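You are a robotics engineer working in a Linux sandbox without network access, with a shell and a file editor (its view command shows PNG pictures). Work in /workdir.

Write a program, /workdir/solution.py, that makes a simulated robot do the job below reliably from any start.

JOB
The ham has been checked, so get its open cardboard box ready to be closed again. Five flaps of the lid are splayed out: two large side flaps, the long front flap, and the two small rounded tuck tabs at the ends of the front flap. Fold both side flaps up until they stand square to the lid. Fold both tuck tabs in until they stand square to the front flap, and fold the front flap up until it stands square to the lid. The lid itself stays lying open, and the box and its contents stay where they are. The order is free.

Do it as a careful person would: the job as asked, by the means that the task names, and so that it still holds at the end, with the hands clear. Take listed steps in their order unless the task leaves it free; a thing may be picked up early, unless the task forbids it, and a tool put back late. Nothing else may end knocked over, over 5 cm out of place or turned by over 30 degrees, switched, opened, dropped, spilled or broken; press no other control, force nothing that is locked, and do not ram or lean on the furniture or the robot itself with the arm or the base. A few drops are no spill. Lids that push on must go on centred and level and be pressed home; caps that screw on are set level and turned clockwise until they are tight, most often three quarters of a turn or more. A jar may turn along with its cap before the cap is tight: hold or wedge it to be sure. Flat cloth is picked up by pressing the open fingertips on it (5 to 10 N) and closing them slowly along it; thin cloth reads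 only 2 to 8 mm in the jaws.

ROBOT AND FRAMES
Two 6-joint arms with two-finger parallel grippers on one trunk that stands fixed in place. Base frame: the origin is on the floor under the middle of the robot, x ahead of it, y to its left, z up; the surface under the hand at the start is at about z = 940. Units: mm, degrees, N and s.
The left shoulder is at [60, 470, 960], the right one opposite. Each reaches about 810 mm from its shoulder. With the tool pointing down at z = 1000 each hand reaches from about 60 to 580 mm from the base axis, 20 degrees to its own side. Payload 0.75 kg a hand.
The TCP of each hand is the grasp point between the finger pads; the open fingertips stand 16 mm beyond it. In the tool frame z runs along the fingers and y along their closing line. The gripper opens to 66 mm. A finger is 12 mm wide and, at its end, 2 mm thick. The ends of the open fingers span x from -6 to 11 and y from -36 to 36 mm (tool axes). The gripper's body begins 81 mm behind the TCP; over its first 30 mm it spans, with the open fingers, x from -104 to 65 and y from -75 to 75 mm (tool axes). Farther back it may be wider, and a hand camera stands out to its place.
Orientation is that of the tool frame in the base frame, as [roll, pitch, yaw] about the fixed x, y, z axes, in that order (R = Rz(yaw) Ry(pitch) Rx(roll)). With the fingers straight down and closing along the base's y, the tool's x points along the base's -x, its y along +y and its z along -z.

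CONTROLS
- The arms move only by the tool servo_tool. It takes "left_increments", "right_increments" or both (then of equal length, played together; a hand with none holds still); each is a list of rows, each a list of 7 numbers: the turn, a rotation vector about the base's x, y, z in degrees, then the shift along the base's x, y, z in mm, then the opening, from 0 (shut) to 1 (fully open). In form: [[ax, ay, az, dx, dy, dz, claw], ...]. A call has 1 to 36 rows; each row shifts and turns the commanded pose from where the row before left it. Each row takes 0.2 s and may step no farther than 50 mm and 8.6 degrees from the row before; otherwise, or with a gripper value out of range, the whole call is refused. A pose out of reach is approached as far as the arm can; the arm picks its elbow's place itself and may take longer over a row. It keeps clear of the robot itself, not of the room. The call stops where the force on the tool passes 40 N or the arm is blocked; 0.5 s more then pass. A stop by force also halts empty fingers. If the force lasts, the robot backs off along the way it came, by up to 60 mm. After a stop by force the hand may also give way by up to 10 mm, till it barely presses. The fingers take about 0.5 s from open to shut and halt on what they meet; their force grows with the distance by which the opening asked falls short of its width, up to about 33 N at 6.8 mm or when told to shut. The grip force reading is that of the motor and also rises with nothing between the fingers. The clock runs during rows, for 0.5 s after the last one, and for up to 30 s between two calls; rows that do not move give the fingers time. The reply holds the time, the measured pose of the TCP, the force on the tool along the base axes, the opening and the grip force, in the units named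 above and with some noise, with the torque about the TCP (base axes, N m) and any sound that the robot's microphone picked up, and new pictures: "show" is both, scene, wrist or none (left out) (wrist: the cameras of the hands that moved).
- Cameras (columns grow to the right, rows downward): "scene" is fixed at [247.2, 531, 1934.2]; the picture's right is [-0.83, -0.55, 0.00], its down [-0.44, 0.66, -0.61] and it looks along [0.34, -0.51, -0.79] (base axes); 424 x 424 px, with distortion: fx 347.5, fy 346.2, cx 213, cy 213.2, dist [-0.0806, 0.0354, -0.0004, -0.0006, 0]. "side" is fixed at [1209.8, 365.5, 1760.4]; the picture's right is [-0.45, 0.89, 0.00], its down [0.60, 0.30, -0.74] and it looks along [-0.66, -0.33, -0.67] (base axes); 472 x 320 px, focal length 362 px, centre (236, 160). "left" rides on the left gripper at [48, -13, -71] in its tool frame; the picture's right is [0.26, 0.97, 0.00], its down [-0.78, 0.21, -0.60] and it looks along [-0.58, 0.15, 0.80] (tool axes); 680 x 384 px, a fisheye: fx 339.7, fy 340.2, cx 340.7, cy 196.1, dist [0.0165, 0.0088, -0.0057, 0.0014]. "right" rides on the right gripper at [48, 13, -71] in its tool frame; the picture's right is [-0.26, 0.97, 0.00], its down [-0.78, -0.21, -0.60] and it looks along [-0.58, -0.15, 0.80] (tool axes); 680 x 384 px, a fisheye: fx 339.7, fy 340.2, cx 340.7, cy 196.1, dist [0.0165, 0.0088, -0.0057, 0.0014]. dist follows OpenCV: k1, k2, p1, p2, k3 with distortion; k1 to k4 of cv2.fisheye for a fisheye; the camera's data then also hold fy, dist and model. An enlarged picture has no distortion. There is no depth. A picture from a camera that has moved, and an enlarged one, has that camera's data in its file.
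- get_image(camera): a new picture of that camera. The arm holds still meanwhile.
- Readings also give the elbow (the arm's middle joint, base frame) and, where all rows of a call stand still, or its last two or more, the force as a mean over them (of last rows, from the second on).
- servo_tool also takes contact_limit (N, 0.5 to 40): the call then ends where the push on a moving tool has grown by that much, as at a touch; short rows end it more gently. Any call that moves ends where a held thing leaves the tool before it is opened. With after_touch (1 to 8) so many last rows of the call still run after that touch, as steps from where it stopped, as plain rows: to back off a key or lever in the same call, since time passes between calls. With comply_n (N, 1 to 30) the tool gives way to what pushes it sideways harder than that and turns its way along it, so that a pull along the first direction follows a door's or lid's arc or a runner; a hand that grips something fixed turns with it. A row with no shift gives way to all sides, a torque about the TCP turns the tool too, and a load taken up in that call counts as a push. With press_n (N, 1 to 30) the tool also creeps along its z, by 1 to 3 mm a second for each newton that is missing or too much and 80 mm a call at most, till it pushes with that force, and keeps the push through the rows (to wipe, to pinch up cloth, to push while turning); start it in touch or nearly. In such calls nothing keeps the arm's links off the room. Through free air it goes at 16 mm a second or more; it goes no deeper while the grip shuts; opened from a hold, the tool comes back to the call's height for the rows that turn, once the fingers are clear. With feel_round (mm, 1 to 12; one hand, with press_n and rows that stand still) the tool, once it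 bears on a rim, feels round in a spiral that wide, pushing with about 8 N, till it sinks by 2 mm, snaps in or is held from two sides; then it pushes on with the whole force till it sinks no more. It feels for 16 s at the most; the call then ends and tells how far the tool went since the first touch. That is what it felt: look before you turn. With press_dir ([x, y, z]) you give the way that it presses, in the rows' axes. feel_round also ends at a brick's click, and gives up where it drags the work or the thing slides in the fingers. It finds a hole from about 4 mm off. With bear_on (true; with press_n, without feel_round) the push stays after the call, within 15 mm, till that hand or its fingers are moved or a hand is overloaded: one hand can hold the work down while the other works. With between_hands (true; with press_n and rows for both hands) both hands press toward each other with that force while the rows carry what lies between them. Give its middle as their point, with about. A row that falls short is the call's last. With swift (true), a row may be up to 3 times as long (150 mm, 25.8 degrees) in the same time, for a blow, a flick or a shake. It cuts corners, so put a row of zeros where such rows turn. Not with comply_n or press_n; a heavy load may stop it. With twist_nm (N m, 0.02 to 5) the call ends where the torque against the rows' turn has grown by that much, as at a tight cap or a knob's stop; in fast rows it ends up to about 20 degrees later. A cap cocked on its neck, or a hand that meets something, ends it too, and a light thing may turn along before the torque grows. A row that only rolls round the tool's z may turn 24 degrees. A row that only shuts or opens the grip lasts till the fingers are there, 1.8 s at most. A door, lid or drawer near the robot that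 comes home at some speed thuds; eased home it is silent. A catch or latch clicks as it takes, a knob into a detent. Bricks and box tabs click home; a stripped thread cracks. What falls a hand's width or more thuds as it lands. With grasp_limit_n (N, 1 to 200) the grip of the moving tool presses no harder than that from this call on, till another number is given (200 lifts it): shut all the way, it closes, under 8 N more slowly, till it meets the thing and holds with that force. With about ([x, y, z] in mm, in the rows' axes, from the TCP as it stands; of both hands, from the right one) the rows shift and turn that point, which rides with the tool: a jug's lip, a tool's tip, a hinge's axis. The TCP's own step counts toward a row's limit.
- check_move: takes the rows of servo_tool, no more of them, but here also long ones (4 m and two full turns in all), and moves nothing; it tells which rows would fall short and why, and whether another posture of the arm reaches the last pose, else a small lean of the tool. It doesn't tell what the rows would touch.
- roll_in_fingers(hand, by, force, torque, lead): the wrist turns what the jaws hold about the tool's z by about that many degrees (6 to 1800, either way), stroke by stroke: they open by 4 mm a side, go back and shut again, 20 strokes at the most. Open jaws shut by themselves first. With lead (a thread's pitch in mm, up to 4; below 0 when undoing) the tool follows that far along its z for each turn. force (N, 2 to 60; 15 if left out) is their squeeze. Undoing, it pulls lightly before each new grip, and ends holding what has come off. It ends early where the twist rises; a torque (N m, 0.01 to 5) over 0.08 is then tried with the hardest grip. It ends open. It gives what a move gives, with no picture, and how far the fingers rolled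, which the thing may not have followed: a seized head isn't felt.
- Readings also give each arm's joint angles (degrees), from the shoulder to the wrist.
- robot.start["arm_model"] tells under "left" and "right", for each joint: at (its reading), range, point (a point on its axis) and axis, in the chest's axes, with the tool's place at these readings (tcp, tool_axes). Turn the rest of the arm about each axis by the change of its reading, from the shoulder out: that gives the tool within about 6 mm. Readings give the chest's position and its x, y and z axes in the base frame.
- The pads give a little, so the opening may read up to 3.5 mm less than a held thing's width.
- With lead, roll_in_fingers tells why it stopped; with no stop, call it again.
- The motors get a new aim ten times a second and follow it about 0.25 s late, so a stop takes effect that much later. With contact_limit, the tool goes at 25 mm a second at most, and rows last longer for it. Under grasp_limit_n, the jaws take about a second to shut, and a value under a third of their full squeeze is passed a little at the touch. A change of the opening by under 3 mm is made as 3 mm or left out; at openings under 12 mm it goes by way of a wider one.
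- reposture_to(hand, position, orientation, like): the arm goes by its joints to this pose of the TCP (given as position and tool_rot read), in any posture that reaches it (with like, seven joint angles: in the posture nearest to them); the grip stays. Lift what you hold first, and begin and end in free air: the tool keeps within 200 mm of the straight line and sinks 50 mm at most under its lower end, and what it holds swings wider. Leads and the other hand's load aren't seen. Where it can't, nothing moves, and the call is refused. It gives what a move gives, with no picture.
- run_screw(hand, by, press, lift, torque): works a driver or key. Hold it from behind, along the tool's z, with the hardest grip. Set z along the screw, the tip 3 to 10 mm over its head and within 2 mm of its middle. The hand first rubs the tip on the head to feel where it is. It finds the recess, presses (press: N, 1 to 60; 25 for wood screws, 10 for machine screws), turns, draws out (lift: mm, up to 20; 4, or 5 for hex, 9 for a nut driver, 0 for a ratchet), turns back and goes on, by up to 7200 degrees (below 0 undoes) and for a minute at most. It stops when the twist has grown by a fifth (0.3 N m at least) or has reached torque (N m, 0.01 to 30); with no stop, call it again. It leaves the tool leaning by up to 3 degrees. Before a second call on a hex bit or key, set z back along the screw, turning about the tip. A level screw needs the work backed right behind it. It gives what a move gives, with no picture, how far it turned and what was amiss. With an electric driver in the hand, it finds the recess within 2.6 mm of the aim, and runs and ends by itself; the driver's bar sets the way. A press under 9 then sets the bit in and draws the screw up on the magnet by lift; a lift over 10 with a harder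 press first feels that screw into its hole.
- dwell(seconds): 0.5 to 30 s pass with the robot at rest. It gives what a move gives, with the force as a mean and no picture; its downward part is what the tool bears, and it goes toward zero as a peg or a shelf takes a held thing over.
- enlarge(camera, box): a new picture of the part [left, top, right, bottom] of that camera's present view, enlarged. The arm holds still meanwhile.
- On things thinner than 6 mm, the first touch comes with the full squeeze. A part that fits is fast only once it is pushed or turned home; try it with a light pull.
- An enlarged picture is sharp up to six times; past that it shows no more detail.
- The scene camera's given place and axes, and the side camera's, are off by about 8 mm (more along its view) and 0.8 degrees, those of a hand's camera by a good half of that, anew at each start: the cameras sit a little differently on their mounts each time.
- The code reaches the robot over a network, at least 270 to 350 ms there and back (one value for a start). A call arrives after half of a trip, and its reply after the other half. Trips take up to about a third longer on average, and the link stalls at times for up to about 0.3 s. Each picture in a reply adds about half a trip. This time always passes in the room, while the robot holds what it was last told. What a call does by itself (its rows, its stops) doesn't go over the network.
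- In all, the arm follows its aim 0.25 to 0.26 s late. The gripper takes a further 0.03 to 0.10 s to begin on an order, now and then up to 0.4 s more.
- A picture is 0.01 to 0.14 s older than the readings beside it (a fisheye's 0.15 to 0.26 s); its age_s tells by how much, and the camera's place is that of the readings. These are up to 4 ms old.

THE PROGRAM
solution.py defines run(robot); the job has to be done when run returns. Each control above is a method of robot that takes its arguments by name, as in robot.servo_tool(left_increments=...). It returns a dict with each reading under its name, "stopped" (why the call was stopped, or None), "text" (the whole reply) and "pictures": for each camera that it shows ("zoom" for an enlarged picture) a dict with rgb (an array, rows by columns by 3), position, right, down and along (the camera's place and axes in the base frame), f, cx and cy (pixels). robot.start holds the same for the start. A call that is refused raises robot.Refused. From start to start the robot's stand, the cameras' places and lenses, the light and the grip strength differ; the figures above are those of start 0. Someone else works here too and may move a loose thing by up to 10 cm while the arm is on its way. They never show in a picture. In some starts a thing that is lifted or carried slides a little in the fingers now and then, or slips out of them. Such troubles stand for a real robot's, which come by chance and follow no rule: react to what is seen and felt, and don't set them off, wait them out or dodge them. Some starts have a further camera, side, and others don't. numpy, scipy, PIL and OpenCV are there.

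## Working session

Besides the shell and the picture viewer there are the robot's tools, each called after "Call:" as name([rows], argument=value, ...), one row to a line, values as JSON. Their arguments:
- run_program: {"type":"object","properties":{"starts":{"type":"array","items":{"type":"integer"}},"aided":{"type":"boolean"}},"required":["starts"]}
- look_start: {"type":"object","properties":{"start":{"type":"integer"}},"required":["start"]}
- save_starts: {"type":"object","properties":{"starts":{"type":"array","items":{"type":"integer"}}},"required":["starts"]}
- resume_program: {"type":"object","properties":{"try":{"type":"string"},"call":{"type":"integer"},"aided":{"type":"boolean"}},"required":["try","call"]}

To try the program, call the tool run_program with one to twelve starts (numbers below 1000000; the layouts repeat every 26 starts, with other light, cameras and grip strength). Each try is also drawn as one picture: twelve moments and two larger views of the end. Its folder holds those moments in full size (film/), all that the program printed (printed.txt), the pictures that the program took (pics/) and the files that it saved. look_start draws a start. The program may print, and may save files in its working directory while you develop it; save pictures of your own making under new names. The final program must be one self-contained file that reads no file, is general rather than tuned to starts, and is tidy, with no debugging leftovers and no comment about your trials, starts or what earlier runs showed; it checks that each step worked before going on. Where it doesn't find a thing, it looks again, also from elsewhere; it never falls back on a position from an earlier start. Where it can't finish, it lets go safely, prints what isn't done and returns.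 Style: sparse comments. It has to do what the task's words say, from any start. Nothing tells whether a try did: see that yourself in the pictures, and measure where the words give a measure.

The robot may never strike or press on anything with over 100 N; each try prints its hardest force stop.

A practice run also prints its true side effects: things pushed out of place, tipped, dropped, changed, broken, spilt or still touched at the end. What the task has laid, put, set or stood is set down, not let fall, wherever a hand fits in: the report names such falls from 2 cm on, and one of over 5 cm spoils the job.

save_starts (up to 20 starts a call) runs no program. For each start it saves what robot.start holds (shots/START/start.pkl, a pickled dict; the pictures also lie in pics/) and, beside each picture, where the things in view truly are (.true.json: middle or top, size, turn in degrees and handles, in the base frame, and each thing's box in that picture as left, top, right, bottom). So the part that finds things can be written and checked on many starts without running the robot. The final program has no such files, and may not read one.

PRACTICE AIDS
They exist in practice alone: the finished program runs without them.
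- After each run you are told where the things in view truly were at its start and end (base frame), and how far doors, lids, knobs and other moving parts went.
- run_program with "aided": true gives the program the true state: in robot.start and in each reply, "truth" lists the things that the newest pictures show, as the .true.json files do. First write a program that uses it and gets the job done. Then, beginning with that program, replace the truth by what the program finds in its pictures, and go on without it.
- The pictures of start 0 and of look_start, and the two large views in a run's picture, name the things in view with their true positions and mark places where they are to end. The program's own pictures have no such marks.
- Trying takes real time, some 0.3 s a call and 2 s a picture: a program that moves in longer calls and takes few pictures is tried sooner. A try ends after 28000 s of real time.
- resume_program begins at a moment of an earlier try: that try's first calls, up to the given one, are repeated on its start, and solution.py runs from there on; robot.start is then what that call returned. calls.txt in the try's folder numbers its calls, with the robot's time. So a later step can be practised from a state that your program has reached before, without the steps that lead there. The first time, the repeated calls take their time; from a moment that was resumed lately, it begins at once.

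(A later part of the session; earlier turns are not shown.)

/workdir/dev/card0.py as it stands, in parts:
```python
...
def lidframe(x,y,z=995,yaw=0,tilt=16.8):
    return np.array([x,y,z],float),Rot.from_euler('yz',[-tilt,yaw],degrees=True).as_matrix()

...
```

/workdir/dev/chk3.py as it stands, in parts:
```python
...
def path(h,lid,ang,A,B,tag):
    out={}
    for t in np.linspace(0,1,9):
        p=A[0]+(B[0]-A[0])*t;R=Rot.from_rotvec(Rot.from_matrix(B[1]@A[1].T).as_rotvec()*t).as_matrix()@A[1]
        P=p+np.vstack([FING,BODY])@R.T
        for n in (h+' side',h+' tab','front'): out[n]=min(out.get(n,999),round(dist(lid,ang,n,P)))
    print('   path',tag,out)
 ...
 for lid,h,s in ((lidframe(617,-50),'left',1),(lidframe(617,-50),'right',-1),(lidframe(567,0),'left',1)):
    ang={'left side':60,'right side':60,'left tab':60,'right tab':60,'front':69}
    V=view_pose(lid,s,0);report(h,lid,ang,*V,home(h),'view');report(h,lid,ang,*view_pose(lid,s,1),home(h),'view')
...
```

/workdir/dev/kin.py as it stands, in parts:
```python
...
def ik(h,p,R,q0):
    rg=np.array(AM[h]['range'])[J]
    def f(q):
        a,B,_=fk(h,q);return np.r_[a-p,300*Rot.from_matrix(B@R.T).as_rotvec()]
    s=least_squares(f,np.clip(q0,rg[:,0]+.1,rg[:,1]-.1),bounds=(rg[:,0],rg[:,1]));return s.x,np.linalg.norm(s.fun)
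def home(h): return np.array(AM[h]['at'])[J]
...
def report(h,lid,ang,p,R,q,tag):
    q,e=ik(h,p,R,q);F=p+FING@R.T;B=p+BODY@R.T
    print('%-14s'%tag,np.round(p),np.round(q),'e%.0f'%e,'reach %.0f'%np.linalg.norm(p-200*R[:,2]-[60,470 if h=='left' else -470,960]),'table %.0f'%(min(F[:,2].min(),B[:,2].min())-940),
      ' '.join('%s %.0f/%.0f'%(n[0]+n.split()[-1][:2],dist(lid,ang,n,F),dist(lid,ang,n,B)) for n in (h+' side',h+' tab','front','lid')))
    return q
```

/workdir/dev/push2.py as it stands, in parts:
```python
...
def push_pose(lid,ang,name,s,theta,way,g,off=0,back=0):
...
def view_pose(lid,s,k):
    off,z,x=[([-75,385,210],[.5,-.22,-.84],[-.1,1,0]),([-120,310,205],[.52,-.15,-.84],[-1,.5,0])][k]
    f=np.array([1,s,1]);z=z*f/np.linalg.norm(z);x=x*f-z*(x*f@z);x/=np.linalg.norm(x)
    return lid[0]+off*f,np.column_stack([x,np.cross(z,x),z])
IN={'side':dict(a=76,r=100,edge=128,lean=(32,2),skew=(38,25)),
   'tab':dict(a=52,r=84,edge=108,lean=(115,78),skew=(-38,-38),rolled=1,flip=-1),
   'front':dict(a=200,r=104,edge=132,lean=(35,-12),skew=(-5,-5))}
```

```bash
cd /workdir; python3 - <<'E'
import pickle,numpy as np
d=pickle.load(open('shots/3/start.pkl','rb'))
print([k for k in d]); print(d['arm_model']['left']); print(d['text'][-900:] if 'text' in d else '')
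zs=set()
for s in range(40):
    d=pickle.load(open(f'shots/{s}/start.pkl','rb'));zs.add((tuple(np.round(d['chest position'])),tuple(np.round(np.array(d['left_position'])/5)*5),tuple(d['pictures'])))
print(zs)
E
cat > dev/chk5.py <<'E'
from chk3 import *
import pv
OUTW={'side':dict(a=100,r=108,edge=128,lean=(0,0),skew=(40,40)),
      'front':dict(a=220,r=110,edge=132,lean=(-22,-22),skew=(-15,-15))}
for lid,h,s in ((lidframe(617,-50),'left',1),(lidframe(617,-50),'right',-1),(lidframe(617,0),'left',1)):
  V=view_pose(lid,s,0)
  for fr,tb in ((69,60),(0,60),(0,0)):
    print(h,lid[0],fr,tb)
    for name,way,g in ((h+' side',-1,OUTW['side']),(h+' side',1,{**IN['side'],'a':76 if tb else 108}),('front',-1,OUTW['front']),('front',1,IN['front'])):
        if name=='front' and fr: continue
        ang={'left side':0,'right side':0,'left tab':tb,'right tab':tb,'front':fr};t=ang[name]=6*way
        A=push_pose(lid,ang,name,s,t,way,g,-20,60);B=push_pose(lid,ang,name,s,t,way,g,-20,0)
        path(h,lid,ang,V,A,'to pre');q=ik(h,*V,home(h))[0]
        q=report(h,lid,ang,*A,q,name+' pre %d'%way);q=report(h,lid,ang,*B,q,' in');ang[name]=0;q=report(h,lid,ang,*push_pose(lid,ang,name,s,0,way,g),q,'0')
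E
cd dev; python3 chk5.py
```

```text
['stopped', 'text', 'time', 'left_position', 'left_tool_rot', 'left_contact_force', 'left_ft_torque', 'left_finger_gap', 'left_gripper_force', 'left_joint angles', 'left_elbow', 'right_position', 'right_tool_rot', 'right_contact_force', 'right_ft_torque', 'right_finger_gap', 'right_gripper_force', 'right_joint angles', 'right_elbow', 'chest position', 'chest axes', 'pictures', 'arm_model']
{'at': [0.09, -19.33, 0.0, 90.81, -0.05, 108.88, 0.1], 'range': [[-175.0, 175.0], [-104.0, 70.0], [0.0, 0.0], [2.0, 178.0], [-175.0, 175.0], [-105.0, 126.0], [-175.0, 175.0]], 'point': [[60.0, 470.0, -48.0], [60.0, 470.0, 0.0], [60.0, 470.0, 0.0], [16.9, 470.1, 302.8], [206.5, 469.8, 366.3], [301.3, 469.6, 398.1], [300.7, 469.7, 293.3]], 'axis': [[0.0, 0.0, -1.0], [0.0015, 1.0, 0.0], [0.0, 0.0, 0.0], [0.0015, 1.0, 0.0], [-0.9482, 0.0014, -0.3176], [0.0012, 1.0, 0.0008], [0.0062, -0.0008, 1.0]], 'slides': [False, False, False, False, False, False, False], 'tcp': [300.2, 469.8, 198.3], 'tool_axes': [[-1.0, -0.0013, 0.0054], [-0.0013, 1.0, 0.0009], [-0.0054, 0.0008, -1.0]]}
time: 0.0
left_position: [300.2, 469.9, 1158.4]
left_tool_rot: [-180.0, -0.3, -179.9]
left_contact_force: [-0.4, -0.2, -0.2]
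left_ft_torque: [-0.02, -0.02, -0.04]
left_finger_gap: 66.0
left_gripper_force: 0.1
left_joint angles: [0.1, -19.3, 0.0, 90.8, -0.1, 108.9, 0.1]
left_elbow: [17.0, 470.0, 1263.0]
right_position: [300.6, -470.1, 1158.1]
right_tool_rot: [-179.9, -0.4, 179.9]
right_contact_force: [-0.1, 0.4, -1.2]
right_ft_torque: [-0.01, 0.01, -0.01]
right_finger_gap: 66.0
right_gripper_force: 0.0
right_joint angles: [0.1, -19.2, 0.0, 90.7, -0.1, 108.9, 0.1]
right_elbow: [17.9, -470.0, 1263.3]
chest position: [-0.1, 0.0, 960.0]
chest axes: [[1.0, 0.0, 0.0], [0.0, 1.0, 0.0], [0.0, 0.0, 1.0]]
{((np.float64(0.0), np.float64(0.0), np.float64(960.0)), (np.float64(300.0), np.float64(470.0), np.float64(1155.0)), ('scene', 'right', 'left', 'side')), ((np.float64(-0.0), np.float64(0.0), np.float64(960.0)), (np.float64(300.0), np.float64(470.0), np.float64(1160.0)), ('scene', 'right', 'left', 'side'))}
left [617. -50. 995.] 69 60
   path to pre {'left side': 29, 'left tab': 123, 'front': 147}
left side pre -1 [ 618.  243. 1169.] [ 32.  22.  56. -37.  57.  38.] e0 reach 559 table 208 lsi 31/95 lta 132/139 ffr 157/147 lli 147/178
 in            [ 668.  248. 1137.] [ 28.  31.  47. -35.  55.  35.] e0 reach 577 table 176 lsi 22/35 lta 106/112 ffr 134/118 lli 101/127
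0              [ 668.  280. 1136.] [ 23.  25.  57. -27.  47.  33.] e0 reach 558 table 178 lsi 2/36 lta 87/95 ffr 138/120 lli 104/129
   path to pre {'left side': 47, 'left tab': 81, 'front': 144}
left side pre 1 [ 598.  289. 1163.] [13.  7. 82. 31. 33.  3.] e0 reach 493 table 192 lsi 47/115 lta 81/92 ffr 144/149 lli 144/192
 in            [ 644.  261. 1135.] [15. 18. 73. 28. 31.  6.] e0 reach 521 table 164 lsi 20/56 lta 66/58 ffr 117/121 lli 97/142
0              [ 643.  229. 1137.] [20. 19. 70. 14. 30. 19.] e0 reach 529 table 167 lsi 0/53 lta 85/74 ffr 113/121 lli 95/136
left [617. -50. 995.] 0 60
   path to pre {'left side': 29, 'left tab': 40, 'front': 34}
left side pre -1 [ 618.  243. 1169.] [ 32.  22.  56. -37.  57.  38.] e0 reach 559 table 208 lsi 31/95 lta 47/67 ffr 40/58 lli 147/178
 in            [ 668.  248. 1137.] [ 28.  31.  47. -35.  55.  35.] e0 reach 577 table 176 lsi 22/35 lta 29/18 ffr 33/3 lli 101/127
0              [ 668.  280. 1136.] [ 23.  25.  57. -27.  47.  33.] e0 reach 558 table 178 lsi 2/36 lta 27/4 ffr 34/3 lli 104/129
   path to pre {'left side': 47, 'left tab': 20, 'front': 46}
left side pre 1 [ 598.  289. 1163.] [13.  7. 82. 31. 33.  3.] e0 reach 493 table 192 lsi 47/115 lta 20/85 ffr 52/83 lli 144/192
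 in            [ 644.  261. 1135.] [15. 18. 73. 28. 31.  6.] e0 reach 521 table 164 lsi 20/56 lta 2/25 ffr 34/23 lli 97/142
0              [ 643.  229. 1137.] [20. 19. 70. 14. 30. 19.] e0 reach 529 table 167 lsi 0/53 lta 0/20 ffr 14/21 lli 95/136
   path to pre {'left side': 56, 'left tab': 56, 'front': 32}
front pre -1   [ 559.  190. 1153.] [ 30.  23.  46.  -2.  75. -64.] e0 reach 578 table 179 lsi 71/115 lta 77/94 ffr 32/90 lli 147/212
 in            [ 590.  174. 1104.] [ 30.  30.  46.  -2.  69. -64.] e0 reach 578 table 130 lsi 49/62 lta 58/38 ffr 20/34 lli 89/153
0              [ 560.  174. 1095.] [ 33.  18.  68.  -8.  53. -60.] e0 reach 533 table 119 lsi 62/85 lta 58/54 ffr 2/51 lli 98/160
   path to pre {'left side': 86, 'left tab': 63, 'front': 55}
front pre 1    [ 516.  157. 1154.] [ 45.  12.  72. -37.  56. -38.] e0 reach 524 table 176 lsi 124/170 lta 117/131 ffr 56/122 lli 163/240
 in            [ 564.  151. 1119.] [ 41.  20.  67. -36.  51. -39.] e0 reach 536 table 140 lsi 96/115 lta 97/78 ffr 21/63 lli 105/182
0              [ 593.  151. 1130.] [ 39.  26.  54. -30.  57. -47.] e0 reach 564 table 151 lsi 89/92 lta 90/70 ffr 1/54 lli 102/172
left [617. -50. 995.] 0 0
   path to pre {'left side': 29, 'left tab': 38, 'front': 34}
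left side pre -1 [ 618.  243. 1169.] [ 32.  22.  56. -37.  57.  38.] e0 reach 559 table 208 lsi 31/95 lta 41/67 ffr 40/58 lli 147/178
 in            [ 668.  248. 1137.] [ 28.  31.  47. -35.  55.  35.] e0 reach 577 table 176 lsi 22/35 lta 25/16 ffr 33/3 lli 101/127
0              [ 668.  280. 1136.] [ 23.  25.  57. -27.  47.  33.] e0 reach 558 table 178 lsi 2/36 lta 18/6 ffr 34/3 lli 104/129
   path to pre {'left side': 44, 'left tab': 52, 'front': 52}
left side pre 1 [ 629.  289. 1172.] [12. 13. 72. 29. 37.  5.] e0 reach 523 table 201 lsi 44/96 lta 52/69 ffr 67/65 lli 144/184
 in            [ 675.  261. 1145.] [14. 24. 60. 26. 36.  9.] e0 reach 551 table 173 lsi 20/37 lta 25/14 ffr 55/13 lli 97/140
0              [ 674.  229. 1146.] [19. 26. 57. 14. 35. 19.] e0 reach 558 table 176 lsi 0/36 lta 8/29 ffr 43/10 lli 95/139
   path to pre {'left side': 56, 'left tab': 56, 'front': 32}
front pre -1   [ 559.  190. 1153.] [ 30.  23.  46.  -2.  75. -64.] e0 reach 578 table 179 lsi 71/115 lta 76/95 ffr 32/90 lli 147/212
 in            [ 590.  174. 1104.] [ 30.  30.  46.  -2.  69. -64.] e0 reach 578 table 130 lsi 49/62 lta 56/39 ffr 20/34 lli 89/153
0              [ 560.  174. 1095.] [ 33.  18.  68.  -8.  53. -60.] e0 reach 533 table 119 lsi 62/85 lta 57/55 ffr 2/51 lli 98/160
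   path to pre {'left side': 86, 'left tab': 64, 'front': 55}
front pre 1    [ 516.  157. 1154.] [ 45.  12.  72. -37.  56. -38.] e0 reach 524 table 176 lsi 124/170 lta 116/131 ffr 56/122 lli 163/240
 in            [ 564.  151. 1119.] [ 41.  20.  67. -36.  51. -39.] e0 reach 536 table 140 lsi 96/115 lta 96/77 ffr 21/63 lli 105/182
0              [ 593.  151. 1130.] [ 39.  26.  54. -30.  57. -47.] e0 reach 564 table 151 lsi 89/92 lta 88/70 ffr 1/54 lli 102/172
right [617. -50. 995.] 69 60
   path to pre {'right side': 29, 'right tab': 123, 'front': 149}
right side pre -1 [ 618. -343. 1169.] [ 20.  12.  72. -30.  47.  29.] e0 reach 524 table 211 rsi 31/96 rta 132/128 ffr 157/149 lli 147/180
 in            [ 668. -348. 1137.] [ 17.  21.  64. -28.  44.  27.] e0 reach 543 table 178 rsi 22/37 rta 106/101 ffr 134/120 lli 101/130
0              [ 668. -380. 1136.] [ 11.  18.  68. -16.  38.  19.] e0 reach 533 table 178 rsi 2/42 rta 87/82 ffr 138/122 lli 104/131
   path to pre {'right side': 47, 'right tab': 81, 'front': 143}
right side pre 1 [ 598. -389. 1163.] [ -2.   5.  85.  46.  42. -16.] e0 reach 485 table 192 rsi 47/115 rta 81/92 ffr 144/143 lli 144/184
 in            [ 644. -361. 1135.] [  2.  14.  77.  45.  38. -14.] e0 reach 508 table 164 rsi 20/55 rta 66/58 ffr 117/111 lli 97/130
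0              [ 643. -329. 1137.] [ 8. 14. 77. 35. 33. -5.] e0 reach 508 table 167 rsi 0/49 rta 85/74 ffr 113/108 lli 95/128
right [617. -50. 995.] 0 60
   path to pre {'right side': 29, 'right tab': 40, 'front': 34}
right side pre -1 [ 618. -343. 1169.] [ 20.  12.  72. -30.  47.  29.] e0 reach 524 table 211 rsi 31/96 rta 47/65 ffr 40/60 lli 147/180
 in            [ 668. -348. 1137.] [ 17.  21.  64. -28.  44.  27.] e0 reach 543 table 178 rsi 22/37 rta 29/5 ffr 33/3 lli 101/130
0              [ 668. -380. 1136.] [ 11.  18.  68. -16.  38.  19.] e0 reach 533 table 178 rsi 2/42 rta 27/13 ffr 34/23 lli 104/131
   path to pre {'right side': 47, 'right tab': 20, 'front': 46}
right side pre 1 [ 598. -389. 1163.] [ -2.   5.  85.  46.  42. -16.] e0 reach 485 table 192 rsi 47/115 rta 20/85 ffr 52/84 lli 144/184
 in            [ 644. -361. 1135.] [  2.  14.  77.  45.  38. -14.] e0 reach 508 table 164 rsi 20/55 rta 2/25 ffr 34/24 lli 97/130
0              [ 643. -329. 1137.] [ 8. 14. 77. 35. 33. -5.] e0 reach 508 table 167 rsi 0/49 rta 0/13 ffr 14/10 lli 95/128
   path to pre {'right side': 56, 'right tab': 56, 'front': 32}
front pre -1   [ 559. -290. 1153.] [ 18.  13.  63.   5.  69. -77.] e0 reach 546 table 179 rsi 71/108 rta 77/93 ffr 32/89 lli 147/215
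 in            [ 590. -274. 1104.] [ 19.  19.  64.   5.  62. -77.] e0 reach 544 table 130 rsi 49/50 rta 58/36 ffr 20/31 lli 89/158
0              [ 560. -274. 1095.] [ 21.   9.  82.   2.  48. -75.] e0 reach 496 table 119 rsi 62/77 rta 58/43 ffr 2/39 lli 98/162
   path to pre {'right side': 86, 'right tab': 63, 'front': 55}
front pre 1    [ 516. -257. 1154.] [ 33.  -1.  88. -30.  47. -47.] e0 reach 474 table 176 rsi 124/166 rta 117/131 ffr 56/122 lli 163/246
 in            [ 564. -251. 1119.] [ 30.   8.  84. -30.  41. -48.] e0 reach 486 table 140 rsi 96/108 rta 97/78 ffr 21/63 lli 105/186
0              [ 593. -251. 1130.] [ 28.  13.  74. -24.  46. -55.] e0 reach 518 table 151 rsi 89/91 rta 90/73 ffr 1/57 lli 102/172
right [617. -50. 995.] 0 0
   path to pre {'right side': 29, 'right tab': 38, 'front': 34}
right side pre -1 [ 618. -343. 1169.] [ 20.  12.  72. -30.  47.  29.] e0 reach 524 table 211 rsi 31/96 rta 41/65 ffr 40/60 lli 147/180
 in            [ 668. -348. 1137.] [ 17.  21.  64. -28.  44.  27.] e0 reach 543 table 178 rsi 22/37 rta 25/6 ffr 33/3 lli 101/130
0              [ 668. -380. 1136.] [ 11.  18.  68. -16.  38.  19.] e0 reach 533 table 178 rsi 2/42 rta 18/22 ffr 34/23 lli 104/131
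   path to pre {'right side': 44, 'right tab': 52, 'front': 52}
right side pre 1 [ 629. -389. 1172.] [ -1.  11.  75.  43.  44. -12.] e0 reach 515 table 201 rsi 44/96 rta 52/69 ffr 67/66 lli 144/176
 in            [ 675. -361. 1145.] [ 2. 21. 66. 41. 41. -9.] e0 reach 539 table 173 rsi 20/36 rta 25/14 ffr 55/14 lli 97/128
0              [ 674. -329. 1146.] [ 7. 21. 66. 32. 37. -1.] e0 reach 539 table 176 rsi 0/28 rta 8/5 ffr 43/3 lli 95/126
   path to pre {'right side': 56, 'right tab': 56, 'front': 32}
front pre -1   [ 559. -290. 1153.] [ 18.  13.  63.   5.  69. -77.] e0 reach 546 table 179 rsi 71/108 rta 76/93 ffr 32/89 lli 147/215
 in            [ 590. -274. 1104.] [ 19.  19.  64.   5.  62. -77.] e0 reach 544 table 130 rsi 49/50 rta 56/36 ffr 20/31 lli 89/158
0              [ 560. -274. 1095.] [ 21.   9.  82.   2.  48. -75.] e0 reach 496 table 119 rsi 62/77 rta 57/44 ffr 2/39 lli 98/162
   path to pre {'right side': 86, 'right tab': 64, 'front': 55}
front pre 1    [ 516. -257. 1154.] [ 33.  -1.  88. -30.  47. -47.] e0 reach 474 table 176 rsi 124/166 rta 116/131 ffr 56/122 lli 163/246
 in            [ 564. -251. 1119.] [ 30.   8.  84. -30.  41. -48.] e0 reach 486 table 140 rsi 96/108 rta 96/77 ffr 21/63 lli 105/186
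0              [ 593. -251. 1130.] [ 28.  13.  74. -24.  46. -55.] e0 reach 518 table 151 rsi 89/91 rta 88/72 ffr 1/57 lli 102/172
left [617.   0. 995.] 69 60
   path to pre {'left side': 29, 'left tab': 123, 'front': 147}
left side pre -1 [ 618.  293. 1169.] [ 26.  16.  65. -34.  52.  35.] e0 reach 539 table 208 lsi 31/95 lta 132/139 ffr 157/147 lli 147/178
 in            [ 668.  298. 1137.] [ 23.  25.  57. -32.  49.  32.] e0 reach 558 table 176 lsi 22/35 lta 106/112 ffr 134/118 lli 101/127
0              [ 668.  330. 1136.] [ 18.  21.  64. -22.  42.  27.] e0 reach 543 table 178 lsi 2/36 lta 87/95 ffr 138/120 lli 104/129
   path to pre {'left side': 47, 'left tab': 81, 'front': 144}
left side pre 1 [ 598.  339. 1163.] [ 6.  6. 84. 40. 37. -8.] e0 reach 487 table 192 lsi 47/115 lta 81/92 ffr 144/149 lli 144/192
 in            [ 644.  311. 1135.] [ 9. 15. 76. 38. 34. -5.] e0 reach 512 table 164 lsi 20/56 lta 66/58 ffr 117/121 lli 97/142
0              [ 643.  279. 1137.] [14. 16. 74. 25. 30.  6.] e0 reach 516 table 167 lsi 0/53 lta 85/74 ffr 113/121 lli 95/136
left [617.   0. 995.] 0 60
   path to pre {'left side': 29, 'left tab': 40, 'front': 34}
left side pre -1 [ 618.  293. 1169.] [ 26.  16.  65. -34.  52.  35.] e0 reach 539 table 208 lsi 31/95 lta 47/67 ffr 40/58 lli 147/178
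 in            [ 668.  298. 1137.] [ 23.  25.  57. -32.  49.  32.] e0 reach 558 table 176 lsi 22/35 lta 29/18 ffr 33/3 lli 101/127
0              [ 668.  330. 1136.] [ 18.  21.  64. -22.  42.  27.] e0 reach 543 table 178 lsi 2/36 lta 27/4 ffr 34/3 lli 104/129
   path to pre {'left side': 47, 'left tab': 20, 'front': 46}
left side pre 1 [ 598.  339. 1163.] [ 6.  6. 84. 40. 37. -8.] e0 reach 487 table 192 lsi 47/115 lta 20/85 ffr 52/83 lli 144/192
 in            [ 644.  311. 1135.] [ 9. 15. 76. 38. 34. -5.] e0 reach 512 table 164 lsi 20/56 lta 2/25 ffr 34/23 lli 97/142
0              [ 643.  279. 1137.] [14. 16. 74. 25. 30.  6.] e0 reach 516 table 167 lsi 0/53 lta 0/20 ffr 14/21 lli 95/136
   path to pre {'left side': 56, 'left tab': 56, 'front': 32}
front pre -1   [ 559.  240. 1153.] [ 24.  17.  56.   1.  71. -70.] e0 reach 560 table 179 lsi 71/115 lta 77/94 ffr 32/90 lli 147/212
 in            [ 590.  224. 1104.] [ 25.  23.  57.   1.  65. -70.] e0 reach 559 table 130 lsi 49/62 lta 58/38 ffr 20/34 lli 89/153
0              [ 560.  224. 1095.] [ 27.  13.  76.  -3.  50. -67.] e0 reach 512 table 119 lsi 62/85 lta 58/54 ffr 2/51 lli 98/160
   path to pre {'left side': 86, 'left tab': 63, 'front': 55}
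front pre 1    [ 516.  207. 1154.] [ 40.   5.  81. -35.  51. -41.] e0 reach 497 table 176 lsi 124/170 lta 117/131 ffr 56/122 lli 163/240
 in            [ 564.  201. 1119.] [ 36.  13.  77. -34.  46. -42.] e0 reach 509 table 140 lsi 96/115 lta 97/78 ffr 21/63 lli 105/182
0              [ 593.  201. 1130.] [ 34.  19.  65. -28.  50. -50.] e0 reach 539 table 151 lsi 89/92 lta 90/70 ffr 1/54 lli 102/172
left [617.   0. 995.] 0 0
   path to pre {'left side': 29, 'left tab': 38, 'front': 34}
left side pre -1 [ 618.  293. 1169.] [ 26.  16.  65. -34.  52.  35.] e0 reach 539 table 208 lsi 31/95 lta 41/67 ffr 40/58 lli 147/178
 in            [ 668.  298. 1137.] [ 23.  25.  57. -32.  49.  32.] e0 reach 558 table 176 lsi 22/35 lta 25/16 ffr 33/3 lli 101/127
0              [ 668.  330. 1136.] [ 18.  21.  64. -22.  42.  27.] e0 reach 543 table 178 lsi 2/36 lta 18/6 ffr 34/3 lli 104/129
   path to pre {'left side': 44, 'left tab': 52, 'front': 52}
left side pre 1 [ 629.  339. 1172.] [ 5. 12. 74. 37. 40. -4.] e0 reach 517 table 201 lsi 44/96 lta 52/69 ffr 67/65 lli 144/184
 in            [ 675.  311. 1145.] [ 8. 22. 64. 34. 38. -1.] e0 reach 542 table 173 lsi 20/37 lta 25/14 ffr 55/13 lli 97/140
0              [ 674.  279. 1146.] [13. 23. 62. 23. 35.  9.] e0 reach 546 table 176 lsi 0/36 lta 8/29 ffr 43/10 lli 95/139
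   path to pre {'left side': 56, 'left tab': 56, 'front': 32}
front pre -1   [ 559.  240. 1153.] [ 24.  17.  56.   1.  71. -70.] e0 reach 560 table 179 lsi 71/115 lta 76/95 ffr 32/90 lli 147/212
 in            [ 590.  224. 1104.] [ 25.  23.  57.   1.  65. -70.] e0 reach 559 table 130 lsi 49/62 lta 56/39 ffr 20/34 lli 89/153
0              [ 560.  224. 1095.] [ 27.  13.  76.  -3.  50. -67.] e0 reach 512 table 119 lsi 62/85 lta 57/55 ffr 2/51 lli 98/160
   path to pre {'left side': 86, 'left tab': 64, 'front': 55}
front pre 1    [ 516.  207. 1154.] [ 40.   5.  81. -35.  51. -41.] e0 reach 497 table 176 lsi 124/170 lta 116/131 ffr 56/122 lli 163/240
 in            [ 564.  201. 1119.] [ 36.  13.  77. -34.  46. -42.] e0 reach 509 table 140 lsi 96/115 lta 96/77 ffr 21/63 lli 105/182
0              [ 593.  201. 1130.] [ 34.  19.  65. -28.  50. -50.] e0 reach 539 table 151 lsi 89/92 lta 88/70 ffr 1/54 lli 102/172
```

```bash
cd /workdir && ls -la . dev && cat dev/see.py
```

```text
.:
total 44
drwxr-xr-x  8 agent agent 4096 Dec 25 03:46 .
drwxr-xr-x 22 root  root  4096 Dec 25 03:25 ..
drwxr-xr-x  2 agent agent 4096 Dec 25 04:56 dev
drwxr-xr-x  2 agent agent 4096 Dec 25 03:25 pics
drwxr-xr-x 20 agent agent 4096 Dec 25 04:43 runs
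drwxr-xr-x 42 agent agent 4096 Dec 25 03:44 shots
-rw-r--r--  1 agent agent 9863 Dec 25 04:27 solution.py
drwxr-xr-x  3 agent agent 4096 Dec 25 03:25 start0
drwxr-xr-x  2 agent agent 4096 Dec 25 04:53 tmp

dev:
total 168
drwxr-xr-x 2 agent agent  4096 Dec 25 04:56 .
drwxr-xr-x 8 agent agent  4096 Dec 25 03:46 ..
-rw-r--r-- 1 agent agent  2796 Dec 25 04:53 cal.py
-rw-r--r-- 1 agent agent  2048 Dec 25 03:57 card0.py
-rw-r--r-- 1 agent agent   930 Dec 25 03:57 chk1.py
-rw-r--r-- 1 agent agent  1307 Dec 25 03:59 chk2.py
-rw-r--r-- 1 agent agent  1334 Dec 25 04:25 chk3.py
-rw-r--r-- 1 agent agent   748 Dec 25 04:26 chk4.py
-rw-r--r-- 1 agent agent   965 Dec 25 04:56 chk5.py
-rw-r--r-- 1 agent agent  1039 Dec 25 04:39 dr.py
-rw-r--r-- 1 agent agent  1220 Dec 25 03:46 e1.py
-rw-r--r-- 1 agent agent   932 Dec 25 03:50 e2.py
-rw-r--r-- 1 agent agent  4394 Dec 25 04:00 e3.py
-rw-r--r-- 1 agent agent  4669 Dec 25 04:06 e4.py
-rw-r--r-- 1 agent agent   912 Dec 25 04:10 e5.py
-rw-r--r-- 1 agent agent  4298 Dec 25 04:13 e6.py
-rw-r--r-- 1 agent agent  4614 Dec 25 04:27 e7.py
-rw-r--r-- 1 agent agent  1024 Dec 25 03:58 fing.py
-rw-r--r-- 1 agent agent  3574 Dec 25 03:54 geo0.py
-rw-r--r-- 1 agent agent   767 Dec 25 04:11 gv.py
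-rw-r--r-- 1 agent agent  2050 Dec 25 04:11 kin.py
-rw-r--r-- 1 agent agent  2542 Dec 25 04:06 lib0.py
-rw-r--r-- 1 agent agent  1825 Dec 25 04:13 lib1.py
-rw-r--r-- 1 agent agent   119 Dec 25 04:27 mk.sh
-rw-r--r-- 1 agent agent  1443 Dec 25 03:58 opt1.py
-rw-r--r-- 1 agent agent  1285 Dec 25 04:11 opt2.py
-rw-r--r-- 1 agent agent   610 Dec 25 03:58 push1.py
-rw-r--r-- 1 agent agent  1396 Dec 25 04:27 push2.py
-rw-r--r-- 1 agent agent  2117 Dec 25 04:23 pv.py
-rw-r--r-- 1 agent agent 14382 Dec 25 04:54 see.py
-rw-r--r-- 1 agent agent   990 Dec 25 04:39 t1.py
-rw-r--r-- 1 agent agent   811 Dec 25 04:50 t2.py
-rw-r--r-- 1 agent agent  2561 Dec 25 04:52 t3.py
-rw-r--r-- 1 agent agent   285 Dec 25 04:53 t4.py
-rw-r--r-- 1 agent agent   544 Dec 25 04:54 upd.py
import cv2
import numpy as np
from scipy.spatial.transform import Rotation

# The lid's frame: origin in the middle of the front flap's crease, U toward the
# box, V along that crease to the left, N out of the lid's inner face.
# A flap's angle is 0 where it stands square and positive where it splays out.
U, V, N = np.eye(3)
HANDS = {'left': 1, 'right': -1}
FLAPS = ['left side', 'right side', 'left tab', 'right tab', 'front']
PANELS = FLAPS + ['lid']
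THICKNESS = 3.0
LID_DEPTH = 312.3
SIDE_CREASE, TAB_CREASE = 299.0, 310.5
TABLE_TO_RIM = 145.0
SPLAYED = [60.0, 60.0, 60.0, 60.0, 69.0]
LID_SLOPE = 16.8
OUTLINES = {
    'side': np.array([(12, 0), (42, 120), (53.5, 127.6), (275.7, 127.6), (283.5, 121.5), (303.7, 0)]),
    'tab': np.array([(8.1, 0), (9.2, 109.2), (16, 115.6), (35, 112), (56.4, 104.8), (74.5, 94.9),
                     (90.8, 82.1), (105.4, 66.1), (117.6, 45.9), (125, 24.2), (127.8, 0)]),
    'front': np.array([(-310, 0), (-310, 131.4), (310, 131.4), (310, 0)]),
    'lid': np.array([(0, -300), (0, 300), (311.7, 300), (311.7, -300)]),
}
INSET = np.array([0, 0, 0, 0, 1.2, 0.5])  # of each panel's middle plane from its crease
# State of the card: the lid hinge's middle, the box's yaw, the lid's slope, the flaps' angles.
PLACE, SLOPE, ANGLES = slice(0, 4), 4, slice(5, 10)


def kind(name):
    return name.split()[-1]


def unit(v):
    v = np.asarray(v, float)
    return v / (np.linalg.norm(v, axis=-1, keepdims=True) + 1e-9)


def dot(a, b):
    return (a * b).sum(-1)


def lid_frame(state):
    y, s = np.radians(state[3:5])
    u = np.array([np.cos(y) * np.cos(s), np.sin(y) * np.cos(s), np.sin(s)])
    v = np.array([-np.sin(y), np.cos(y), 0])
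    n = np.array([-np.cos(y) * np.sin(s), -np.sin(y) * np.sin(s), np.cos(s)])
    return state[:3] - LID_DEPTH * u, np.array([u, v, n])


def panel_frames(state):
    """For each panel: a point of its crease, the crease's way, the way across the panel, its inner normal."""
    def flap(point, along, out, up, angle):
        s, c = np.sin(np.radians(angle)), np.cos(np.radians(angle))
        return [point, along, out * s + up * c, up * s - out * c]
    origin, (u, v, n) = lid_frame(state)
    angles = state[ANGLES]
    front = flap(origin, v, -u, n, angles[4])
    sides = [flap(origin + s * SIDE_CREASE * v, u, s * v, n, a) for s, a in zip((1, -1), angles[0:2])]
    tabs = [flap(origin + s * TAB_CREASE * v, front[2], s * v, front[3], a) for s, a in zip((1, -1), angles[2:4])]
    return np.array(sides + tabs + [front, [origin, u, v, n]])


def edge_samples(spacing=7.0):
    """Rows of: panel, place (2), outward normal (2), the panel it is creased to or -1."""
    rows = []
    for k, name in enumerate(PANELS):
        corners = OUTLINES[kind(name)]
        for i, (a, b) in enumerate(zip(corners, np.roll(corners, -1, 0))):
            creased = k < 5 and i == len(corners) - 1
            if (name == 'front' and i in (0, 2)) or (name == 'lid' and i != 2):
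                continue
            n = max(1, round(np.linalg.norm(b - a) / spacing))
            tx, ty = unit(b - a)
            parent = (4 if kind(name) == 'tab' else 5) if creased else -1
            rows += [(k, *(a + (b - a) * (j + 0.5) / n), -ty, tx, parent) for j in range(n)]
    return np.array(rows)


SAMPLES = edge_samples()
OWNER, PARENT = SAMPLES[:, 0].astype(int), SAMPLES[:, 5].astype(int)
BORDERS = []
for _name in PANELS:
    _c = OUTLINES[kind(_name)]
    _n = unit(np.roll(_c, -1, 0) - _c)[:, ::-1] * (-1, 1)
    BORDERS.append((_n, dot(_n, _c)))


def edge_points(frames, eye, which):
    """Where the samples' edges show from the eye, their tangents, their outward normals, half the rim that shows."""
    row, f, parent = SAMPLES[which], frames[OWNER[which]], PARENT[which]
    point = f[:, 0] + f[:, 1] * row[:, 1:2] + f[:, 2] * row[:, 2:3]
    outward = f[:, 1] * row[:, 3:4] + f[:, 2] * row[:, 4:5]
    tangent = f[:, 1] * row[:, 4:5] - f[:, 2] * row[:, 3:4]
    sight = unit(eye - point)
    facing, rim = dot(sight, f[:, 3]), dot(sight, outward)
    shift = f[:, 3] * (np.sign(facing) * (rim < 0))[:, None]
    other = frames[parent, 3]
    inside = np.where((facing > 0) & (dot(sight, other) > 0), 1, -0.6)
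    corner = (f[:, 3] + other) * (inside / (1 + dot(f[:, 3], other)))[:, None]
    point = point + np.where(parent[:, None] < 0, THICKNESS / 2 * shift + INSET[OWNER[which], None] * f[:, 3],
                             THICKNESS / 2 * corner)
    return point, tangent, outward, THICKNESS / 2 * np.where(parent < 0, np.maximum(rim, 0), 0.6)


def card_depths(frames, eye, points):
    """For each panel and point: how far beyond the point its line of sight meets the panel, or nan."""
    depths = np.full((len(PANELS), len(points)), np.nan)
    rays = points - eye
    for k, (origin, along, across, normal) in enumerate(frames):
        t = (origin - eye) @ normal / (rays @ normal + 1e-9)
        hit = (eye - origin + rays * t[:, None]) @ np.array([along, across]).T
        on = (t > 0) & (hit @ BORDERS[k][0].T < BORDERS[k][1]).all(1)
        depths[k, on] = t[on] - 1
    return depths * np.linalg.norm(rays, axis=1)


class Picture:
    """A picture, with its camera's pose corrected by a fix: a turn (degrees) and a shift (mm)."""

    def __init__(self, data, camera, readings):
        self.data, self.camera = data, camera
        self.axes = np.array([data['right'], data['down'], data['along']], float)
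        self.height, self.width = data['rgb'].shape[:2]
        r, g, b = np.moveaxis(np.log(data['rgb'].astype(np.float32) + 15), 2, 0)
        cardness = np.clip(np.minimum(2 * g - r - b, r - b - 0.15), -0.2, 0.4)
        self.planes = np.dstack([(r + g + b) / 3, cardness])
        self.slopes = {}
        self.free = self.free_of_robot(readings)

    def eye(self, fix):
        return np.array(self.data['position']) + fix[3:]

    def project(self, points, fix=np.zeros(6)):
        d = self.data
        q = (points - self.eye(fix)) @ cv2.Rodrigues(np.radians(fix[:3]))[0] @ self.axes.T
        if d.get('model') == 'fisheye':
            r = np.hypot(q[..., 0], q[..., 1]) + 1e-9
            t = np.minimum(np.arctan2(r, q[..., 2]), 1.5)
            xy = q[..., :2] * (t * np.polyval([*d['dist'][3::-1], 1], t * t) / r)[..., None]
        else:
            xy = q[..., :2] / np.maximum(q[..., 2:], 1)
            if 'dist' in d:
                k1, k2, _, _, k3 = d['dist']
                xy = xy * np.polyval([k3, k2, k1, 1], np.minimum(dot(xy, xy), 1.5))[..., None]
        return xy * (d['f'], d.get('fy', d['f'])) + (d['cx'], d['cy'])

    def free_of_robot(self, readings):
        free = np.zeros((self.height, self.width), np.uint8)
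        free[3:-3, 3:-3] = 1
        for hand in HANDS:
            tcp, tool = tool_pose(readings, hand)
            if hand == self.camera:
                for s in (1, -1):
                    tip = [(x, s * y, 18) for x in (-8, 12) for y in (30, 38)]
                    root = [(x, s * y, -52) for x in (-32, 32) for y in (31, 58)]
                    corners = self.project(tcp + np.array(tip + root) @ tool.T)
                    cv2.fillConvexPoly(free, cv2.convexHull(np.int32(corners)), 0)
                continue
            wrist = tcp - 200 * tool[:, 2]
            for a, b, radius in ((tcp, tcp - 80 * tool[:, 2], 55), (tcp - 90 * tool[:, 2], wrist, 85),
                                 (wrist, np.array(readings[hand + '_elbow']), 50)):
                for centre in np.linspace(a, b, 8):
                    depth = (centre - self.data['position']) @ self.axes[2]
                    if depth > 150:
                        size = self.data['f'] * radius / np.linalg.norm(centre - self.data['position'])
                        cv2.circle(free, tuple(map(int, self.project(centre))), int(size), 0, -1)
        return free

    def shows(self, px):
        x, y = np.int32(np.clip(px, 0, (self.width - 1, self.height - 1))).T
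        return self.free[y, x].T > 0

    def contrast(self, px, normal, blur):
        """The steps in brightness and in cardness across edges with these normals."""
        if blur not in self.slopes:
            soft = cv2.GaussianBlur(self.planes, (0, 0), blur)
            self.slopes[blur] = np.dstack(np.gradient(soft, axis=(1, 0))) * np.float32(2.5 * np.hypot(blur, 1))
        flat = np.float32(px).reshape(-1, px.shape[-2], 2)
        g = cv2.remap(self.slopes[blur], flat, None, cv2.INTER_LINEAR).reshape(*px.shape[:-1], 4)
        return g[..., :2] * normal[..., :1] + g[..., 2:] * normal[..., 1:]


def tool_pose(readings, hand):
    turn = Rotation.from_euler('xyz', readings[hand + '_tool_rot'], degrees=True)
    return np.array(readings[hand + '_position'], float), turn.as_matrix()


class Edges:
    """The card's edges that should show in a picture."""

    def __init__(self, picture, fix, state, panels=range(6)):
        frames, eye = panel_frames(state), picture.eye(fix)
        which = np.flatnonzero(np.isin(OWNER, panels))
        point, tangent, outward, rim = edge_points(frames, eye, which)
        px = picture.project(point, fix)
        depths = card_depths(frames, eye, point)
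        depths[OWNER[which], np.arange(len(which))] = np.nan
        seen = picture.shows(px) & ~(depths < -5).any(0)
        self.which, point, tangent, outward, rim, self.px = (a[seen] for a in (which, point, tangent, outward, rim, px))
        sight = unit(point - eye)
        aside = unit(np.cross(sight, tangent))
        aside *= np.where(dot(aside, outward) < 0, -1, 1)[:, None]
        step = picture.project(point + tangent, fix) - self.px
        move = picture.project(point + aside, fix) - self.px
        self.normal = unit(step)[:, ::-1] * (1, -1)
        self.normal *= np.sign(dot(self.normal, move))[:, None]
        self.point, self.rim = point, rim * dot(self.normal, move)
        self.length = np.minimum(np.linalg.norm(step, axis=1), 1)
        self.outer = np.isnan(card_depths(frames, eye, point + 5 * aside)).all(0)

    def evidence(self, picture, px, blur):
        """How much the picture speaks for an edge at each of these places, from 0 to 1."""
        light, card = np.moveaxis(picture.contrast(px, self.normal, blur), -1, 0)
        inner = light ** 2 / (light ** 2 + 0.08 ** 2)
        outer = 0.3 * inner + 0.7 * np.tanh(np.maximum(-card, 0) / 0.1)
        return np.where(self.outer, outer, 0.6 * inner) * picture.shows(px)

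    def measure(self, picture, reach):
        """The nearest strong edge along each normal: its distance in px, and its strength from 0 to 1."""
        offsets = np.arange(-2 * reach - 3, 2 * reach + 3.1, 0.5)
        normal = self.normal[:, None]
        across = self.px[:, None] + offsets[:, None] * normal
        light, card = np.moveaxis(np.mean([picture.contrast(across + t * normal[..., ::-1] * (1, -1), normal, 0.7)
                                           for t in (-3, -1.5, 0, 1.5, 3)], 0), -1, 0)
        outer = self.outer[:, None]
        energy = light ** 2 * np.where(outer & (card > 0), 0.15, 1) + outer * (2 * np.minimum(card, 0)) ** 2
        peak = offsets[(energy ** 0.5 * np.exp(-0.5 * (offsets / (reach + self.rim[:, None])) ** 2)).argmax(1)]
        for _ in range(2):
            weight = energy * np.exp(-0.5 * ((offsets - peak[:, None]) / (1.2 + self.rim[:, None])) ** 2) + 1e-12
            peak = weight @ offsets / weight.sum(1)
        power = weight.max(1)
        return peak, power / (power + 0.06 ** 2)


def fit(pictures, state, fixes, priors, reaches):
    """Least squares over the state and the cameras' fixes. priors: (values, spreads) for the state and by camera."""
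    keys = list(fixes)
    x = np.concatenate([state] + [fixes[k] for k in keys])
    mean, spread = (np.concatenate([priors[k][i] for k in ['state'] + keys]) for i in (0, 1))
    for reach in reaches:
        rows, found = [], np.zeros((2, len(PANELS)))
        nudged = [panel_frames(x[:10] + d) for d in 0.01 * np.eye(10)]
        for key, picture in pictures:
            own = 10 + 6 * keys.index(key) + np.arange(6)
            fix = x[own]
            edges = Edges(picture, fix, x[:10])
            if len(edges.which) < 3:
                continue
            offset, strength = edges.measure(picture, reach)
            row = SAMPLES[edges.which]
            places = np.c_[np.ones(len(row)), row[:, 1:3]][:, :, None]
            moves = (np.array(nudged) - panel_frames(x[:10]))[:, OWNER[edges.which], :3]
            px = [*picture.project(edges.point + (moves * places).sum(2), fix)]
            px += [picture.project(edges.point, fix + d) for d in 0.01 * np.eye(6)]
            jacobian = np.zeros((len(row), len(x)))
            jacobian[:, np.r_[:10, own]] = dot(np.array(px) - edges.px, edges.normal).T / 0.01
            noise = np.hypot(0.7, edges.rim)
            rows.append((jacobian, offset, noise, strength * edges.length / 4))
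            for i, hits in enumerate((1, strength * (abs(offset) < noise + 1))):
                found[i] += np.bincount(OWNER[edges.which], edges.length * hits, len(PANELS))
        if not rows:
            break
        jacobian, offset, noise, weight = map(np.concatenate, zip(*rows))
        step = np.zeros(len(x))
        for _ in range(4):
            w = weight / noise ** 2 / (1 + ((offset - jacobian @ step) / (noise + 0.6 * reach)) ** 2) ** 2
            normal = jacobian.T @ (jacobian * w[:, None]) + np.diag(spread ** -2.0)
            step = np.linalg.solve(normal, jacobian.T @ (w * offset) + (mean - x) / spread ** 2)
        x = x + step
    doubt = np.sqrt(np.diag(np.linalg.inv(normal)))[:10]
    return x[:10], dict(zip(keys, x[10:].reshape(-1, 6))), doubt, found[1] / (found[0] + 3)


def aim(picture, fix, state, panels=range(6), span=8):
    """Searches the turn of a hand camera that lays the card's edges on the picture's."""
    for span, step, blur in ((span, 1.0, 3.5), (1.5, 0.5, 1.8)):
        edges = Edges(picture, fix, state, panels)
        if len(edges.which) < 10:
            break
        grid = np.arange(-span, span + 0.01, step)
        turns = np.stack(np.meshgrid(grid, grid, grid[::2]), -1).reshape(-1, 3) @ picture.axes
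        flow = np.array([picture.project(edges.point, fix + d) - edges.px for d in np.eye(6)[:3]])
        score = edges.evidence(picture, edges.px + np.tensordot(turns, flow, 1), blur) @ edges.length
        fix = fix + np.r_[turns[score.argmax()], 0, 0, 0]
    return fix
```

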